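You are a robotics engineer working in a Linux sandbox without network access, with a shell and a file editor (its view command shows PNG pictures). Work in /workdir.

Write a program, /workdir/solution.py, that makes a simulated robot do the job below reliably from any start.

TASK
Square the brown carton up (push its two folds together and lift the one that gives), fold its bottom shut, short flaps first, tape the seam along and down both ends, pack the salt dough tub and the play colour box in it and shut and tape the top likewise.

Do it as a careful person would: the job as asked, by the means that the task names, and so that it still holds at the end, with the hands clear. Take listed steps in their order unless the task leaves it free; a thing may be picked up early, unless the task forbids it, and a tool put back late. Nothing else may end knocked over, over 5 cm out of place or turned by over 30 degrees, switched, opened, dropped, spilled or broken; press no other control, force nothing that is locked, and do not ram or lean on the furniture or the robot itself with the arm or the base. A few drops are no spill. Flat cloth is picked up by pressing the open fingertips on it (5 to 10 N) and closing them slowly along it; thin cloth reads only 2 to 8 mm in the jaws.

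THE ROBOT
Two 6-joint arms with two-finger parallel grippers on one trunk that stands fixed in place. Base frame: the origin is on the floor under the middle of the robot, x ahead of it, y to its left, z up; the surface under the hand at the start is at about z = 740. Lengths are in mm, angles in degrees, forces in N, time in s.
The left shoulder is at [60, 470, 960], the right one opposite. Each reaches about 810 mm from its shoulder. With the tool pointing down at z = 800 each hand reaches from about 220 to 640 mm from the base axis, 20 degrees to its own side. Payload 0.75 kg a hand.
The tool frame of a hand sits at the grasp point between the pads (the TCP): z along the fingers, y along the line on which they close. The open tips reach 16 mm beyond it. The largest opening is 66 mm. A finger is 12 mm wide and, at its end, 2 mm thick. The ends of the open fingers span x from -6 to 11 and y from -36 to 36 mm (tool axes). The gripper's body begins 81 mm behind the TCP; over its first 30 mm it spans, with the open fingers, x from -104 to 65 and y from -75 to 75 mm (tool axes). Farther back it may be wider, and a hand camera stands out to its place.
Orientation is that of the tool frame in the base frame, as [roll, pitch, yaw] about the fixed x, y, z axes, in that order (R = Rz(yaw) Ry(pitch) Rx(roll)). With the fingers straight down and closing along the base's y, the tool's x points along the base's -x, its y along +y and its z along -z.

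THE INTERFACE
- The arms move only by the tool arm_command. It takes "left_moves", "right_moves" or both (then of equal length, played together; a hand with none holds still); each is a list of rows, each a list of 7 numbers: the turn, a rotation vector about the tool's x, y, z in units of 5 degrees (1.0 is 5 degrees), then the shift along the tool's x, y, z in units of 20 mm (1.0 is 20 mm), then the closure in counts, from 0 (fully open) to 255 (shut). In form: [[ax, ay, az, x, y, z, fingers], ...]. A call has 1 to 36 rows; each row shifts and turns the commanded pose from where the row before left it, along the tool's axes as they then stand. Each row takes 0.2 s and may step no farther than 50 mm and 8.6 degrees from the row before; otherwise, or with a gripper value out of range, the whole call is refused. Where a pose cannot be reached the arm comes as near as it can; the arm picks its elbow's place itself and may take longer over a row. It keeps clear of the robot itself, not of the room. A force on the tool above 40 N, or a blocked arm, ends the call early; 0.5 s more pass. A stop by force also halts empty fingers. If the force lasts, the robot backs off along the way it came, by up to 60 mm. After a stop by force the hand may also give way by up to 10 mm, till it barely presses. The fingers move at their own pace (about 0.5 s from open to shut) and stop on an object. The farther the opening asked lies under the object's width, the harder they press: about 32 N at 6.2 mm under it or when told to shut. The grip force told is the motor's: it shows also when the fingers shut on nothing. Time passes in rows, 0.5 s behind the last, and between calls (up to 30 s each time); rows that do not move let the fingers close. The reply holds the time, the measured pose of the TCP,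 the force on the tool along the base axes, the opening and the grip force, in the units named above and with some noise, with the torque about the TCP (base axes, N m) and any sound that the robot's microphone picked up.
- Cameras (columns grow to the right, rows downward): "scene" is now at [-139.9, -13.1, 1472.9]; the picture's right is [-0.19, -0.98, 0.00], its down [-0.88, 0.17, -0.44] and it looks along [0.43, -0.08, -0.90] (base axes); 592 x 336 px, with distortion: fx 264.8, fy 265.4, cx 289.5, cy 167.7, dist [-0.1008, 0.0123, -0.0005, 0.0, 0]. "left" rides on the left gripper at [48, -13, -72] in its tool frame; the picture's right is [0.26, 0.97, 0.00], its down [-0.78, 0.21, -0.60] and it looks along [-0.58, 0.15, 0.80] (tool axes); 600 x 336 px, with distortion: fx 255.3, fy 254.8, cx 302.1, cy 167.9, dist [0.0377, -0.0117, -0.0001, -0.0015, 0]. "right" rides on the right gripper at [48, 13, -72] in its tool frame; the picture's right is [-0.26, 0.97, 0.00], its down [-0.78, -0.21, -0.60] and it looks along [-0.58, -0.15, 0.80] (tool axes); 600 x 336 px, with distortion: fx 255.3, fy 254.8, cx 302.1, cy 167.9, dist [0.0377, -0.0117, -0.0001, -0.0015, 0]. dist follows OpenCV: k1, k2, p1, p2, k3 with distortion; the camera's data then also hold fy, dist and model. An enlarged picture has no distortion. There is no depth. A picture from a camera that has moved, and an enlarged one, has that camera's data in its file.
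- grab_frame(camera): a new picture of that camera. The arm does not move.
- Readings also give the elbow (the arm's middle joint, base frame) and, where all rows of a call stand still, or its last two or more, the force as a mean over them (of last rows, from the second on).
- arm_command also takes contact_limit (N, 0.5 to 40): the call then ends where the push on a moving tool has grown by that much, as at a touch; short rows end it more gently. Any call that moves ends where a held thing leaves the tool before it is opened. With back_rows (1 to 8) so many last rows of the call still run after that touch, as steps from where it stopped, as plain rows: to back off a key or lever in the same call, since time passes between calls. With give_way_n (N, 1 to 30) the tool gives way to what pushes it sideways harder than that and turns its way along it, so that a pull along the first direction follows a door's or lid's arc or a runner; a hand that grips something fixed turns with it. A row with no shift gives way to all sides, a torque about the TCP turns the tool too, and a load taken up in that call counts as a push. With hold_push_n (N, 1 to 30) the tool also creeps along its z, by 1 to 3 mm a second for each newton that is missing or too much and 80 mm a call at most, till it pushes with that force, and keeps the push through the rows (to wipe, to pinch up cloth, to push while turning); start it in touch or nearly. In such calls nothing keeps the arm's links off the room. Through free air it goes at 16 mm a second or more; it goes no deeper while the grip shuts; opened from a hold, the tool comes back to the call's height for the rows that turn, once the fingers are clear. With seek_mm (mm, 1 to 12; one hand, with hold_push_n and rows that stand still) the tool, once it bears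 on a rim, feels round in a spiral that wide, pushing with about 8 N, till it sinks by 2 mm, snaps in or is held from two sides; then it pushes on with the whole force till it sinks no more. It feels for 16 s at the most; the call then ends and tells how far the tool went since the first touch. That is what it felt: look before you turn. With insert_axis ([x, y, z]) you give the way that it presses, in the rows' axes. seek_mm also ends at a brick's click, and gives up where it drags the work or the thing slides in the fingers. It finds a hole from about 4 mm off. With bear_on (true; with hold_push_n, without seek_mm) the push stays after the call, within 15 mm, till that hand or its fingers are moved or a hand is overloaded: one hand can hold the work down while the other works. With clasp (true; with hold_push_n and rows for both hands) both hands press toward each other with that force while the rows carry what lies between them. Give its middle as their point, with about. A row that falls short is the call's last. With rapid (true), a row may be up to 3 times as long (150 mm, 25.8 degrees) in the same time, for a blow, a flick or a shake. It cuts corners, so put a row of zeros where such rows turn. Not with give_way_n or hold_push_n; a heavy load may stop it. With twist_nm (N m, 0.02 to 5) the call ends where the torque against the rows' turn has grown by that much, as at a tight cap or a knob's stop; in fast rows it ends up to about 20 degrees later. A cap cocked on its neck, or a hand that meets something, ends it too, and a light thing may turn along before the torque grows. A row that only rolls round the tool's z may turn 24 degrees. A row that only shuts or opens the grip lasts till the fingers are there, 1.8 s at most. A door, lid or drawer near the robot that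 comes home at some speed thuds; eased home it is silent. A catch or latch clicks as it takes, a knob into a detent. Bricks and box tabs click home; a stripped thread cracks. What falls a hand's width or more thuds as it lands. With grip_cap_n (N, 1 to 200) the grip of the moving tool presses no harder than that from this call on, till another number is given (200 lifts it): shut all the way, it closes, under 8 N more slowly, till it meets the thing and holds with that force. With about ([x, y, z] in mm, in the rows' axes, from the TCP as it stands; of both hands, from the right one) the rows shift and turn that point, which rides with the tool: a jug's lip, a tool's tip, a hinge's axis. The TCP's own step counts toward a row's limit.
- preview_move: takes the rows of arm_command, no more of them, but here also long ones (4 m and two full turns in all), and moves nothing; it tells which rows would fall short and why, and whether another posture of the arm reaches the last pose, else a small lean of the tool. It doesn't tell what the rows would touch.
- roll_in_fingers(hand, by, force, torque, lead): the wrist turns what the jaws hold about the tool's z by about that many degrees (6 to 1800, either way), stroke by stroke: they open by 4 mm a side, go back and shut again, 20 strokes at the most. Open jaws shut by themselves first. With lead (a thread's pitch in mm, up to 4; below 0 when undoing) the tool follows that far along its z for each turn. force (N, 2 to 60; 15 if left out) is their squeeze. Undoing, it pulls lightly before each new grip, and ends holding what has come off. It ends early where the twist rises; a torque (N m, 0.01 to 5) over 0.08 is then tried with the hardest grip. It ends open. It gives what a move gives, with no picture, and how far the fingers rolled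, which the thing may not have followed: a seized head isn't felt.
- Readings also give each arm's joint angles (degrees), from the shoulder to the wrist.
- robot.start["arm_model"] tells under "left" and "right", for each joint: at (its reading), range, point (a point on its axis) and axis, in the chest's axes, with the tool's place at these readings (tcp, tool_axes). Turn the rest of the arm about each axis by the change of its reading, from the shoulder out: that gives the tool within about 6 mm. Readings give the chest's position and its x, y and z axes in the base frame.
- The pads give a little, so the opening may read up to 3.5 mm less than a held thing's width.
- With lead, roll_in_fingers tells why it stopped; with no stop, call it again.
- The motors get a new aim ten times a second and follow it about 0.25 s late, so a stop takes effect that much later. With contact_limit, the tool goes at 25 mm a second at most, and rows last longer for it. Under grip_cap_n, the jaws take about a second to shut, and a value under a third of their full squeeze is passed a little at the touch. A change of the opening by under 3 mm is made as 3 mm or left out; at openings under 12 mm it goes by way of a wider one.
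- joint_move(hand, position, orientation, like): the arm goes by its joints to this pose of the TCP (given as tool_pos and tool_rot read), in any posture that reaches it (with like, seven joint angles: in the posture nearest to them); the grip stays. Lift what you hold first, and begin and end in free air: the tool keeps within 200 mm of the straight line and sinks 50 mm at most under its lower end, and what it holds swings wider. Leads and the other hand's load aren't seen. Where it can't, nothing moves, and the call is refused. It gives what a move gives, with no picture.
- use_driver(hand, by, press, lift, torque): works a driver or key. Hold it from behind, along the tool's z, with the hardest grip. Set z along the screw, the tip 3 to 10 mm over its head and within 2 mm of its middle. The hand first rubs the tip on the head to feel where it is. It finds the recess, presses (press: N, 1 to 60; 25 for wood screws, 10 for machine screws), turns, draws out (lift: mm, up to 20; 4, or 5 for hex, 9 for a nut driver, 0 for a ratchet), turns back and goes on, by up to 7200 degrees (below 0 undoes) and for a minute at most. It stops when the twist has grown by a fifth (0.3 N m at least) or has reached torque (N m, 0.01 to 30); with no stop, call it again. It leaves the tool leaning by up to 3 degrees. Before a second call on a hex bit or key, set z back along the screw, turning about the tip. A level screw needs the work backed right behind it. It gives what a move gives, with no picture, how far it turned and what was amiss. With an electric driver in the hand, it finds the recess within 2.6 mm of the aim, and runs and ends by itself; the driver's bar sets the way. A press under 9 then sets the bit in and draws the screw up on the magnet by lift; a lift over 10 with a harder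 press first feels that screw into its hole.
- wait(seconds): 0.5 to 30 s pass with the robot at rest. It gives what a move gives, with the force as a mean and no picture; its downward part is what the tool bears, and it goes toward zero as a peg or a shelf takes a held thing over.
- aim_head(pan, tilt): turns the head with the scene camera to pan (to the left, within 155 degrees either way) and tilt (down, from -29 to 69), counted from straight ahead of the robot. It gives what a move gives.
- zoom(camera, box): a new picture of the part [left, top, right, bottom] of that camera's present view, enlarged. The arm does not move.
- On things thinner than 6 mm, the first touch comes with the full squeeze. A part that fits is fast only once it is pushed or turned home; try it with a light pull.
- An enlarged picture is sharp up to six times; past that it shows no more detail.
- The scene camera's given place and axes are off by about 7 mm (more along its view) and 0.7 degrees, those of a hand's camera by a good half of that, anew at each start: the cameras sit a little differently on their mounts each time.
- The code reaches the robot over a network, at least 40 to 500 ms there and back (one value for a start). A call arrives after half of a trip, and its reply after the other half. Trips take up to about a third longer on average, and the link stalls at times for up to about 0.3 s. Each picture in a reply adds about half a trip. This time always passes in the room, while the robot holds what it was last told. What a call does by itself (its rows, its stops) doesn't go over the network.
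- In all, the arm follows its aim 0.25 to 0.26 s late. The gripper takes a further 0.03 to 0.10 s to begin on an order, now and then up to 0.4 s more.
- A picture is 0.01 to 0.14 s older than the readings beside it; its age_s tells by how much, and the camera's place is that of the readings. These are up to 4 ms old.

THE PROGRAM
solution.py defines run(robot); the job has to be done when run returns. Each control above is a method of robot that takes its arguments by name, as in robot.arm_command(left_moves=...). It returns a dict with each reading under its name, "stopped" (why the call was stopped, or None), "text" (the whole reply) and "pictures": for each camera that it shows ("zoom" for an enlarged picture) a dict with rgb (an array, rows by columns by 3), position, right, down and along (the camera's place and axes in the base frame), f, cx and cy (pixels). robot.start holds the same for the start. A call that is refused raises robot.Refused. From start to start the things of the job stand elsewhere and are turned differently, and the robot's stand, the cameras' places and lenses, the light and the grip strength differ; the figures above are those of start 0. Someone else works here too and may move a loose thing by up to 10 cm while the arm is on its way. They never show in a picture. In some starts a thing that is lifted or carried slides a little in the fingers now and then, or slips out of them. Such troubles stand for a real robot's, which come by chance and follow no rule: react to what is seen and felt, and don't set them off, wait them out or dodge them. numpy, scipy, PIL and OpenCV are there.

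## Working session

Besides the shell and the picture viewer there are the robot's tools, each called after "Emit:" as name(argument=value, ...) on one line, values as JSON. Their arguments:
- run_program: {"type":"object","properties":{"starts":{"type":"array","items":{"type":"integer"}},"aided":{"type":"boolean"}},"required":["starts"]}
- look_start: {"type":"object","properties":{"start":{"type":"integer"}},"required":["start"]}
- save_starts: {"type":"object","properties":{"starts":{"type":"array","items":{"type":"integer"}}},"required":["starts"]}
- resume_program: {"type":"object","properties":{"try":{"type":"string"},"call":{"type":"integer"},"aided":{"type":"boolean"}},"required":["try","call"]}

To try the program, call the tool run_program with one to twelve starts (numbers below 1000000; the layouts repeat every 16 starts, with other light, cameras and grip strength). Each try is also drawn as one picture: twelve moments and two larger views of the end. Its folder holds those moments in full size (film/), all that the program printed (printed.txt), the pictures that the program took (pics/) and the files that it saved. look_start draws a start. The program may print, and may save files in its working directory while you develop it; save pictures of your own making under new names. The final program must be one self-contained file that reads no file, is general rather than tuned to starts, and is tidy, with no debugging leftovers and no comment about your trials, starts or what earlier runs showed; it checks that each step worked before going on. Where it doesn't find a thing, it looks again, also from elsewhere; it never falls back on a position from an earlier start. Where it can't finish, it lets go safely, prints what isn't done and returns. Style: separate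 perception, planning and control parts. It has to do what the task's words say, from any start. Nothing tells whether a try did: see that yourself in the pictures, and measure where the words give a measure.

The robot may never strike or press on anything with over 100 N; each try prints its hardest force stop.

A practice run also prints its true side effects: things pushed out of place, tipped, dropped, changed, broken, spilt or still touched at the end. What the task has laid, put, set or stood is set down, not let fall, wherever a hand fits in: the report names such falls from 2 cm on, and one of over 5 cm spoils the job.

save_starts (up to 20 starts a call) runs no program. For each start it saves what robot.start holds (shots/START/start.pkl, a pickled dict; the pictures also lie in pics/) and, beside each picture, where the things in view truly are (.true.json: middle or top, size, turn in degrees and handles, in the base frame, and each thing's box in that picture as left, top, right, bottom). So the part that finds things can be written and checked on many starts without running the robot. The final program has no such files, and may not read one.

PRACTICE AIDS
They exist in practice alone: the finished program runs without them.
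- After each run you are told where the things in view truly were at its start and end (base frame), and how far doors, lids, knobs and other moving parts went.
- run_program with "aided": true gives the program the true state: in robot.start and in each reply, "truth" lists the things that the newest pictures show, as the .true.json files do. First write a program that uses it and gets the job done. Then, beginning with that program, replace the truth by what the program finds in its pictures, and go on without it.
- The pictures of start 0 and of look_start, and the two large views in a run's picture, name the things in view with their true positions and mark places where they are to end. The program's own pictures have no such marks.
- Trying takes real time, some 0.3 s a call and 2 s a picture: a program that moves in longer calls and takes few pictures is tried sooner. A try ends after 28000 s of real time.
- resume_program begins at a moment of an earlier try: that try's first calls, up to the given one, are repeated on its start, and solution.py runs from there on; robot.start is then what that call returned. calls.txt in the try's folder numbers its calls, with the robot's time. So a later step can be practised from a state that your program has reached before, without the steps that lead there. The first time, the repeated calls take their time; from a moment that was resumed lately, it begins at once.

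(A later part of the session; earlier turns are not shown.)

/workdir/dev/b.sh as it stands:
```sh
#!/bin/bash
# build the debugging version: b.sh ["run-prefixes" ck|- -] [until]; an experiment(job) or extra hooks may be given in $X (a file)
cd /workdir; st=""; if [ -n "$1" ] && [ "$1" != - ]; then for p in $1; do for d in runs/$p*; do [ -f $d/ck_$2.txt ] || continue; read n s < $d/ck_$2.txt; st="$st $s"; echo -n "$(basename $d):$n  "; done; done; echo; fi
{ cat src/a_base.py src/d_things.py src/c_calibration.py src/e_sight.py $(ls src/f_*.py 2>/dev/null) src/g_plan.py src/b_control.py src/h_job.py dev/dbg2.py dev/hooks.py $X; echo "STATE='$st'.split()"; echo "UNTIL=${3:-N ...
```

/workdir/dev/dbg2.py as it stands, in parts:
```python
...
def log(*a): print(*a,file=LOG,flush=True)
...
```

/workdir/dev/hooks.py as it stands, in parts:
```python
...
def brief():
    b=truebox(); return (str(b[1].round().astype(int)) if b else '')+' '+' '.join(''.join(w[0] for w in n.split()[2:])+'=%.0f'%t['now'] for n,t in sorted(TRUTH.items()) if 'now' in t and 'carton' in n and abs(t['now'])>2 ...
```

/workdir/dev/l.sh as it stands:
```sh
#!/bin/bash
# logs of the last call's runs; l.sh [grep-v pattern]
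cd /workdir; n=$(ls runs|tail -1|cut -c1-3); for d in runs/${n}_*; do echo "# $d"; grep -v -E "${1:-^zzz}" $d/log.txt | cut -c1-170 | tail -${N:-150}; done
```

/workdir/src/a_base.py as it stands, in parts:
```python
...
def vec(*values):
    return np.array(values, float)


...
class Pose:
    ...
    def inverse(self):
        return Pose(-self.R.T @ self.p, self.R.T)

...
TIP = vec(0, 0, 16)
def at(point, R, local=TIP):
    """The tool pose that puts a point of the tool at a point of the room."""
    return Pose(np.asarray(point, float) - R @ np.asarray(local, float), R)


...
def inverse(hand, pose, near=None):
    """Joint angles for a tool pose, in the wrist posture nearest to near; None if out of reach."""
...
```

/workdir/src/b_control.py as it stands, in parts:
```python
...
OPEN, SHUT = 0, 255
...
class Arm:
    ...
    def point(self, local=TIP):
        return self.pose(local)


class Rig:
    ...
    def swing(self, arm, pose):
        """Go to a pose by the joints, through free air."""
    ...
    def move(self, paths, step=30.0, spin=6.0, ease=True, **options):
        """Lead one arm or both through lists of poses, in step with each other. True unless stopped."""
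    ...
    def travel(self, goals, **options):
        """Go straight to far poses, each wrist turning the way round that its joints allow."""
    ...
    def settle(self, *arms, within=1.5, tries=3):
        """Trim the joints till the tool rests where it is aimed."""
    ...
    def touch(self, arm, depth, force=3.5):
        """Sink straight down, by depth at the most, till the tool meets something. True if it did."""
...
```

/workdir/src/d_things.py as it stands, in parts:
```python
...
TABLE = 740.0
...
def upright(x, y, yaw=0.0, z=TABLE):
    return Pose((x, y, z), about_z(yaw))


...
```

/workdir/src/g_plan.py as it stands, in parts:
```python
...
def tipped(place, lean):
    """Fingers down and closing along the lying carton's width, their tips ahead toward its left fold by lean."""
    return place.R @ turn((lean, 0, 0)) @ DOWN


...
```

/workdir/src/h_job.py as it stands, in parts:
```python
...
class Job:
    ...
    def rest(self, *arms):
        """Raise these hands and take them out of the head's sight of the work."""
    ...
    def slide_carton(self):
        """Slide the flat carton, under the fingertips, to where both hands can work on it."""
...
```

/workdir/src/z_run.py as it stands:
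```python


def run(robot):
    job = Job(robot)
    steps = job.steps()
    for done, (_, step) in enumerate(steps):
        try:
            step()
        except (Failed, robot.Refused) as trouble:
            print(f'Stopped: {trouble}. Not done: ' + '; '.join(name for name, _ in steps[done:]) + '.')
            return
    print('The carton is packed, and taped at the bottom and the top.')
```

Emit:
resume_program(try="075_start0", call=107, aided=true)

```text
start 0: the program ran to its end; ended at 577 s after 257 calls; force stops 3, the hardest at 40 N; side effects: none; picture: runs/084_start0/film.png
truly, at the start (base frame, mm): brown carton middle [472.0, -96.0, 742.0], turned -92.0 degrees; salt dough tub middle [300.0, 72.0, 771.0], turned 142.0 degrees; brown carton inside top [430.0, -95.0, 813.0], turned -92.0 degrees; play colour box middle [466.0, 128.0, 765.0], turned -179.0 degrees; brown carton back bottom flap middle [384.0, -233.0, 751.0], turned to 0.0 degrees (shut 90.0, open 0.0); brown carton front bottom flap middle [388.0, -93.0, 742.0], turned to 0.0 degrees (shut 90.0, open 0.0); brown carton left bottom flap middle [393.0, -63.0, 748.0], turned to 0.0 degrees (shut 90.0, open 0.0); brown carton back wall middle [468.0, -236.0, 751.0], turned to 178.0 degrees (shut 90.0, open 0.0); brown carton left wall middle [473.0, -66.0, 748.0], turned to 2.0 degrees (shut 90.0, open 0.0); noodle die middle [328.0, 350.0, 747.0], turned 90.0 degrees; pin cap middle [423.0, 350.0, 749.0], turned 90.0 degrees; brown carton back top flap middle [551.0, -238.0, 751.0], turned to 0.0 degrees (shut 90.0, open 0.0); brown carton left top flap middle [552.0, -68.0, 748.0], turned to 0.0 degrees (shut 90.0, open 0.0); brown carton front top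 flap middle [555.0, -98.0, 742.0], turned to 0.0 degrees (shut 90.0, open 0.0); press piston middle [528.0, 345.0, 777.0], turned 90.0 degrees; red tape gun middle [436.0, -430.0, 769.0], turned 5.0 degrees
truly, at the end (base frame, mm): brown carton middle [406.0, -41.0, 742.0], turned -89.0 degrees; salt dough tub middle [353.0, 254.0, 771.0], turned 163.0 degrees; brown carton inside top [364.0, -41.0, 813.0], turned -89.0 degrees; play colour box middle [467.0, 242.0, 765.0], turned 136.0 degrees; brown carton left wall middle [406.0, -11.0, 748.0], turned to 2.0 degrees (shut 90.0, open 0.0); brown carton back wall middle [408.0, -181.0, 751.0], turned to 178.0 degrees (shut 90.0, open 0.0); brown carton right bottom flap middle [329.0, -212.0, 744.0], turned to -0.0 degrees (shut 90.0, open 0.0); brown carton left top flap middle [486.0, -9.0, 748.0], turned to 0.3 degrees (shut 90.0, open 0.0); brown carton back top flap middle [492.0, -179.0, 750.0], turned to 0.5 degrees (shut 90.0, open 0.0); brown carton left bottom flap middle [326.0, -12.0, 748.0], turned to 0.3 degrees (shut 90.0, open 0.0); brown carton back bottom flap middle [325.0, -182.0, 750.0], turned to 0.5 degrees (shut 90.0, open 0.0); brown carton front top flap middle [490.0, -40.0, 742.0], turned to 0.1 degrees (shut 90.0, open 0.0); brown carton front bottom flap middle [323.0, -42.0, 742.0], turned to 0.0 degrees (shut 90.0, open 0.0); red tape gun middle [436.0, -430.0, 769.0], turned 5.0 degrees; pin cap middle [423.0, 350.0, 749.0], turned 90.0 degrees; noodle die middle [328.0, 350.0, 747.0], turned 90.0 degrees
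truly, parts that move: brown carton back bottom flap turns from 90 (shut) to 0 (open) degrees: 0 at the start, 0 to 0.6 on the way, 0.5 at the end; brown carton front bottom flap turns from 90 (shut) to 0 (open) degrees: 0 at the start, 0 to 0.2 on the way, 0 at the end; brown carton left bottom flap turns from 90 (shut) to 0 (open) degrees: 0 at the start, 0 to 0.3 on the way, 0.3 at the end; brown carton back wall turns from 90 (shut) to 0 (open) degrees: 178 at the start, 174.5 to 178 on the way, 178 at the end; brown carton left wall turns from 90 (shut) to 0 (open) degrees: 2 at the start, 2 to 5.6 on the way, 2 at the end; brown carton back top flap turns from 90 (shut) to 0 (open) degrees: 0 at the start, 0 to 0.5 on the way, 0.5 at the end; brown carton left top flap turns from 90 (shut) to 0 (open) degrees: 0 at the start, 0 to 0.3 on the way, 0.3 at the end; brown carton front top flap turns from 90 (shut) to 0 (open) degrees: 0 at the start, 0 to 0.1 on the way, 0.1 at the end
```

```bash
cd /workdir && dev/l.sh "changed by as|see cart"
```

```text
# runs/084_start0
(42, 0, 0, -3, 0) z 2.8 0.7 / 0.2 1.7 y 106 -239: 2/0/2 9/1/2 15/2/2 22/3/2 31/5/2 41/7/2    [411 -51   0] 
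   ! 131 None stopped in row 2 (left hand): the force on the tool passed its limit at 40 N (the readings are from after the stop); the commanded
(42, 0, 1, 12, 0) z 3.0 1.4 / 0.0 -0.2 y 101 -240: 0/0/2 7/1/2 15/3/2 22/4/2 31/5/2 42/7/2    [410 -47   2] 
(42, 12, 0, -3, 0) z 4.1 0.7 / 0.1 2.0 y 105 -242: 2/0/2 11/2/2 17/3/2 23/4/2 32/5/2 42/7/2    [410 -44   2] 
   ! 163 None stopped in row 2 (left hand): the force on the tool passed its limit at 40 N (the readings are from after the stop); the commanded
(42, 12, 1, 12, 0) z 4.3 1.2 / 0.4 0.2 y 102 -238: 0/0/2 7/1/2 11/2/2 17/3/2 26/4/2 37/6/2    [407 -39   1] 
(42, 25, 0, -3, 0) z 5.4 0.8 / 0.1 0.1 y 97 -250: 0/0/2 2/0/3 9/0/6    [413 -27   5]  tilt9
   ! 185 rest:1058 heard: thud
   ! 210 None stopped in row 2 (left hand): the force on the tool passed its limit at 40 N (the readings are from after the stop); the commanded
(42, 25, 1, 12, 0) z 5.5 1.2 / 2.4 1.2 y 104 -238: 1/0/2 5/1/2 11/2/2 18/3/2 27/4/2 39/6/2    [407 -46   0] 
(42, 45, 0, -3, 0) z 7.4 0.8 / -0.0 0.5 y 109 -238: 1/0/2 6/1/2 13/2/2 19/3/2 27/5/2 39/7/2    [405 -39   1] 
(42, 45, 1, 12, 0) z 7.5 1.2 / -0.1 1.0 y 105 -234: 1/0/2 7/1/2 13/2/2 20/3/2 29/5/2 39/7/2    [399 -33   2] 
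(22, 90, 0, -3, 0) z 5.3 0.9 / -0.0 -0.4 y 95 -253: -0/0/2 0/0/2 5/1/2 13/2/2 24/4/2 34/6/2    [398 -30   4] 
(22, 90, 1, 12, 0) z 5.6 1.1 / -0.1 1.1 y 104 -236: 1/0/2 8/1/2 14/2/2 22/3/2 31/5/2 41/7/2    [412 -51  -1] 
(30, 90, 0, -3, 0) z 6.7 1.0 / 0.0 -0.2 y 101 -247: -0/0/2 1/0/2 9/1/2 16/3/2 25/4/2 35/6/2    [411 -49   0] 
(30, 90, 1, 12, 0) z 6.9 1.1 / -0.2 1.0 y 103 -238: 2/0/2 7/1/2 13/2/2 19/3/2 27/4/2 38/6/2    [411 -47   0] 
(30, 45, 0, -3, 0) z 5.9 0.9 / -0.2 0.1 y 108 -239: 0/0/2 9/1/2 16/2/2 22/3/2 29/5/2 39/6/2    [410 -42   0] 
(30, 45, 1, 12, 0) z 6.0 1.5 / -0.1 -0.3 y 100 -239: -0/0/2 7/1/2 12/2/2 18/3/2 26/4/2 37/6/2    [406 -41   1] 
DONE 577.0
```

```bash
cd /workdir && cat > /tmp/x.py <<'E'
def experiment(job):
    rig,left,right=job.rig,job.left,job.right
    OUT=vec(0,-33,16)
    V=[(42,0,0,-5,0),(42,0,1,12,7),(42,0,1,12,5.5),(42,0,1,12,9),(42,2,1,12,0),(42,2,0,-5,0),(42,2,1,12,7),(42,0,0,-15,0),(55,0,0,-5,0),(55,0,1,12,7),(25,0,0,-5,0),(25,0,1,12,7),(10,0,1,12,7),(0,0,1,12,7)]
    for (lt,lh,ro,rt,rh) in V:
        F=25
        t=TRUTH['brown carton']
        if abs(t['centre'][1]+57)>25 or abs(t['yaw']+90)>6: job.rest(left,right); job.slide_carton(); t=TRUTH['brown carton']
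        place=upright(t['centre'][0]-7,t['centre'][1]-1,t['yaw']+90)
        left.closure=SHUT; right.closure=OPEN if ro else SHUT; K=OUT if ro else TIP
        prop,lifter=tipped(place,-lt),tipped(place,rt)
        rig.travel({left: at(place(0,125,60),prop), right: at(place(0,-255,60),lifter,K)}); rig.swing(left,left.aim); rig.swing(right,right.aim)
        rig.move({left: at(place(0,115,22),prop), right: at(place(0,-255,20),lifter,K)})
        rig.touch(left,40); rig.touch(right,40)
        zl,zr=left.point()[2]-TABLE,right.point(K)[2]-TABLE
        left.push=-4*Z*(lh==0); right.push=-3*Z*(rh==0)
        s=f'{(lt,lh,ro,rt,rh)}'
        rig.move({left: [at(place(0,115,zl+lh),prop),at(place(0,106,zl+lh),prop)], right:[at(place(0,-255,zr+rh),lifter,K),at(place(0,-248,zr+rh),lifter,K)]},step=8)
        rig.settle(*[a for a,h in((left,lh),(right,rh)) if h],within=.7)
        rig.move({left: at(place(0,100,zl+lh),prop), right:at(place(0,-241,zr+rh),lifter,K)},step=8)
        for k in range(4):
            left.push=left.push+place.R@vec(0,-F/4,0); right.push=right.push+place.R@vec(0,F/4,0)
            rig.move({left:[left.aim]*2,right:[right.aim]*2})
        s+=f' / {left.point()[2]-TABLE-zl:.1f} {right.point(K)[2]-TABLE-zr:.1f} y {place.inverse()(left.point())[1]:.0f} {place.inverse()(right.point(K))[1]:.0f} F {left.force[1]:.0f} {right.force[1]:.0f}:'
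        base=right.aim
        for h in (0,6,12,18,26):
            right.push=place.R@vec(0,F,F*h/340)
            rig.move({right:base+h*Z+place.R@Y*h*h/680,left:left.aim},step=6)
            lw=TRUTH['brown carton left wall']['now']; s+=f" {right.point(K)[2]-TABLE-zr:.0f}/{TRUTH['brown carton']['tilt']}/{lw:.0f}"
            if lw>5: break
        for k in (.6,.3,0):
            left.push=left.push*k; right.push=right.push*k; rig.move({right:right.aim,left:left.aim})
        rig.move({right:[right.aim-place.R@Y*12,base-place.R@Y*16+8*Z],left:left.aim+place.R@vec(0,12,5)},step=10)
        rig.move({left:left.aim+50*Z,right:right.aim+50*Z}); log(s,'  ',brief())
E
X=/tmp/x.py dev/b.sh 075_start0 4
```

```text
075_start0:107  
```

Emit:
resume_program(try="075_start0", call=107, aided=true)

```text
start 0: the program ran to its end; ended at 798 s after 413 calls; force stops 0; side effects: none; picture: runs/085_start0/film.png
truly, at the start (base frame, mm): brown carton middle [472.0, -96.0, 742.0], turned -92.0 degrees; salt dough tub middle [300.0, 72.0, 771.0], turned 142.0 degrees; brown carton inside top [430.0, -95.0, 813.0], turned -92.0 degrees; play colour box middle [466.0, 128.0, 765.0], turned -179.0 degrees; brown carton back bottom flap middle [384.0, -233.0, 751.0], turned to 0.0 degrees (shut 90.0, open 0.0); brown carton front bottom flap middle [388.0, -93.0, 742.0], turned to 0.0 degrees (shut 90.0, open 0.0); brown carton left bottom flap middle [393.0, -63.0, 748.0], turned to 0.0 degrees (shut 90.0, open 0.0); brown carton back wall middle [468.0, -236.0, 751.0], turned to 178.0 degrees (shut 90.0, open 0.0); brown carton left wall middle [473.0, -66.0, 748.0], turned to 2.0 degrees (shut 90.0, open 0.0); noodle die middle [328.0, 350.0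, 747.0], turned 90.0 degrees; pin cap middle [423.0, 350.0, 749.0], turned 90.0 degrees; brown carton back top flap middle [551.0, -238.0, 751.0], turned to 0.0 degrees (shut 90.0, open 0.0); brown carton left top flap middle [552.0, -68.0, 748.0], turned to 0.0 degrees (shut 90.0, open 0.0); brown carton front top flap middle [555.0, -98.0, 742.0], turned to 0.0 degrees (shut 90.0, open 0.0); press piston middle [528.0, 345.0, 777.0], turned 90.0 degrees; red tape gun middle [436.0, -430.0, 769.0], turned 5.0 degrees
truly, at the end (base frame, mm): brown carton middle [415.0, -55.0, 742.0], turned -91.0 degrees; salt dough tub middle [353.0, 254.0, 771.0], turned 163.0 degrees; brown carton inside top [373.0, -55.0, 813.0], turned -91.0 degrees; play colour box middle [467.0, 242.0, 765.0], turned 136.0 degrees; brown carton left wall middle [415.0, -25.0, 748.0], turned to 2.0 degrees (shut 90.0, open 0.0); brown carton back wall middle [413.0, -195.0, 751.0], turned to 178.0 degrees (shut 90.0, open 0.0); brown carton left top flap middle [495.0, -26.0, 748.0], turned to 0.3 degrees (shut 90.0, open 0.0); brown carton right bottom flap middle [333.0, -224.0, 744.0], turned to -0.1 degrees (shut 90.0, open 0.0); brown carton left bottom flap middle [335.0, -24.0, 748.0], turned to 0.3 degrees (shut 90.0, open 0.0); brown carton back top flap middle [497.0, -196.0, 750.0], turned to 0.4 degrees (shut 90.0, open 0.0); brown carton back bottom flap middle [329.0, -194.0, 750.0], turned to 0.4 degrees (shut 90.0, open 0.0); brown carton front top flap middle [499.0, -56.0, 742.0], turned to 0.1 degrees (shut 90.0, open 0.0); brown carton front bottom flap middle [331.0, -54.0, 742.0], turned to 0.1 degrees (shut 90.0, open 0.0); red tape gun middle [436.0, -430.0, 769.0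], turned 5.0 degrees; pin cap middle [423.0, 350.0, 749.0], turned 90.0 degrees; press piston middle [528.0, 345.0, 777.0], turned 90.0 degrees
truly, parts that move: brown carton back bottom flap turns from 90 (shut) to 0 (open) degrees: 0 at the start, 0 to 0.4 on the way, 0.4 at the end; brown carton front bottom flap turns from 90 (shut) to 0 (open) degrees: 0 at the start, 0 to 0.4 on the way, 0.1 at the end; brown carton left bottom flap turns from 90 (shut) to 0 (open) degrees: 0 at the start, 0 to 0.3 on the way, 0.3 at the end; brown carton back wall turns from 90 (shut) to 0 (open) degrees: 178 at the start, 171.8 to 178 on the way, 178 at the end; brown carton left wall turns from 90 (shut) to 0 (open) degrees: 2 at the start, 2 to 8.2 on the way, 2 at the end; brown carton back top flap turns from 90 (shut) to 0 (open) degrees: 0 at the start, 0 to 0.4 on the way, 0.4 at the end; brown carton left top flap turns from 90 (shut) to 0 (open) degrees: 0 at the start, 0 to 0.3 on the way, 0.3 at the end; brown carton front top flap turns from 90 (shut) to 0 (open) degrees: 0 at the start, 0 to 0.4 on the way, 0.1 at the end
```

```bash
cd /workdir && dev/l.sh "changed by as|see cart"
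```

```text
# runs/085_start0
(42, 0, 0, -5, 0) / 0.3 0.5 y 105 -241 F 24 -25: 2/0/2 8/1/2 17/3/2 24/4/2 32/5/2    [408 -43   1] 
(42, 0, 1, 12, 7) / 0.1 8.0 y 102 -238 F 22 -21: 8/0/2 13/0/4 23/0/8    [408 -43   2] 
(42, 0, 1, 12, 5.5) / 0.3 7.7 y 102 -238 F 27 -21: 8/0/2 13/0/4 22/0/8    [402 -31   3] 
(42, 0, 1, 12, 9) / 3.2 16.2 y 59 -203 F 5 -3: 16/0/2 25/0/2 31/0/2 39/0/2 45/0/2    [403 -97   4] 
(42, 2, 1, 12, 0) / 2.8 1.9 y 99 -239 F 23 -24: 2/0/2 8/1/2 15/2/2 24/4/2 32/5/2    [411 -54  -1] 
(42, 2, 0, -5, 0) / 5.4 1.8 y 101 -244 F 29 -25: 2/0/2 8/1/2 17/2/2 24/4/2 32/5/2    [414 -52  -1] 
(42, 2, 1, 12, 7) / 2.7 6.0 y 97 -241 F 24 -22: 6/0/2 13/0/5 20/0/7    [415 -53   0] 
(42, 0, 0, -15, 0) / 0.5 3.1 y 105 -242 F 28 -25: 3/1/2 11/1/2 19/3/2 26/4/2 35/5/2    [414 -40   1] 
(55, 0, 0, -5, 0) / 6.0 4.5 y 63 -193 F 4 -3: 5/0/2 17/0/2 23/0/2 29/0/2 38/0/2    [415  15  -2] 
(55, 0, 1, 12, 7) / 3.9 10.4 y 62 -203 F 3 -2: 10/0/2 19/0/2 26/0/2 31/0/2 41/0/2    [414 -18  -3] 
(25, 0, 0, -5, 0) / 0.0 2.0 y 105 -241 F 28 -26: 2/0/3 9/0/5    [415 -39   0]  tilt10
(25, 0, 1, 12, 7) / 0.3 8.2 y 100 -238 F 25 -24: 8/0/2 15/0/5 22/0/8    [418 -26   1]  tilt10
   ! 455 rest:1058 heard: thud
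(10, 0, 1, 12, 7) / 0.0 8.0 y 104 -236 F 27 -18: 8/0/2 15/0/5 22/0/8    [415 -56  -1] 
(0, 0, 1, 12, 7) / 0.0 9.0 y 106 -236 F 12 -19: 9/0/2 15/1/2 23/2/2 30/4/2 38/5/2    [415 -55  -1] 
DONE 798.0
```

```bash
cd /workdir && wc -l *.py dev/* && cat a_base.py d_things.py
```

```text
  1416 solution.py
     4 dev/b.sh
    22 dev/base0.py
    41 dev/cal_eval.py
    18 dev/cal_eval2.py
    31 dev/calib_run.py
    68 dev/chk.py
     5 dev/clasp.py
    15 dev/col2.py
    25 dev/colours.py
   102 dev/ctl0.py
    23 dev/cur.py
    77 dev/dbg.py
    90 dev/dbg2.py
     5 dev/ed.py
    25 dev/fit2.py
    31 dev/fit3.py
    18 dev/fit_gun.py
    17 dev/fitcal.py
    15 dev/fitk.py
    22 dev/fric.py
    35 dev/hooks.py
    23 dev/kin.py
     3 dev/l.sh
     5 dev/last.sh
     9 dev/lay.py
     4 dev/m.sh
    16 dev/mont.py
    21 dev/offline.py
    37 dev/pick_views.py
    22 dev/plan1.py
    24 dev/plan2.py
    18 dev/rect.py
     8 dev/safe.py
    11 dev/tape2.py
    14 dev/tape_head.py
    17 dev/test_cal.py
    34 dev/test_cal2.py
    26 dev/test_cal3.py
    26 dev/test_find.py
    23 dev/views_run.py
     3 dev/x.sh
  2449 totalcat: a_base.py: No such file or directory
cat: d_things.py: No such file or directory
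```

```bash
cd /workdir && cat b_control.py h_job.py z_run.py
```

```text
cat: b_control.py: No such file or directory
cat: h_job.py: No such file or directory
cat: z_run.py: No such file or directory
```

```bash
cd /workdir && ls; ls src; cat dev/b.sh dev/l.sh dev/m.sh dev/ed.py
```

```text
__pycache__
dev
pics
runs
shots
solution.py
src
start0
view
a_base.py
b_control.py
c_calibration.py
d_things.py
e_sight.py
g_plan.py
h_job.py
z_run.py
#!/bin/bash
# build the debugging version: b.sh ["run-prefixes" ck|- -] [until]; an experiment(job) or extra hooks may be given in $X (a file)
cd /workdir; st=""; if [ -n "$1" ] && [ "$1" != - ]; then for p in $1; do for d in runs/$p*; do [ -f $d/ck_$2.txt ] || continue; read n s < $d/ck_$2.txt; st="$st $s"; echo -n "$(basename $d):$n  "; done; done; echo; fi
{ cat src/a_base.py src/d_things.py src/c_calibration.py src/e_sight.py $(ls src/f_*.py 2>/dev/null) src/g_plan.py src/b_control.py src/h_job.py dev/dbg2.py dev/hooks.py $X; echo "STATE='$st'.split()"; echo "UNTIL=${3:-None}"; } > solution.py; python3 -m pyflakes solution.py 2>/dev/null | grep -v "unable to detect\|redefinition\|imported but"; python3 -m py_compile solution.py
#!/bin/bash
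# logs of the last call's runs; l.sh [grep-v pattern]
cd /workdir; n=$(ls runs|tail -1|cut -c1-3); for d in runs/${n}_*; do echo "# $d"; grep -v -E "${1:-^zzz}" $d/log.txt | cut -c1-170 | tail -${N:-150}; done
#!/bin/bash
# montage of the last call's runs: m.sh cols scale globs...
cd /workdir; n=${R:-$(ls runs|tail -1|cut -c1-3)}; c=$1; s=$2; shift 2; python3 -c "import cv2,numpy as np; cv2.imwrite('view/m.png',np.zeros((8,8,3),'uint8'))"
f=$(for d in runs/${n}*; do for g in "$@"; do ls $d/$g.png 2>/dev/null; done | sort -u; done | tail -${K:-24}); [ -n "$f" ] && python3 dev/mont.py view/m.png $c $s $f; true
def sub(f,a,b,n=1):
    f='/workdir/'+f; s=open(f).read(); assert s.count(a)>=1,(f,a); open(f,'w').write(s.replace(a,b) if n==0 else s.replace(a,b,n))
def between(f,a,b,new):
    """replace from the first a up to (not including) the next b"""
    f='/workdir/'+f; s=open(f).read(); i=s.index(a); j=len(s) if b is None else s.index(b,i+len(a)); open(f,'w').write(s[:i]+new+s[j:])
```

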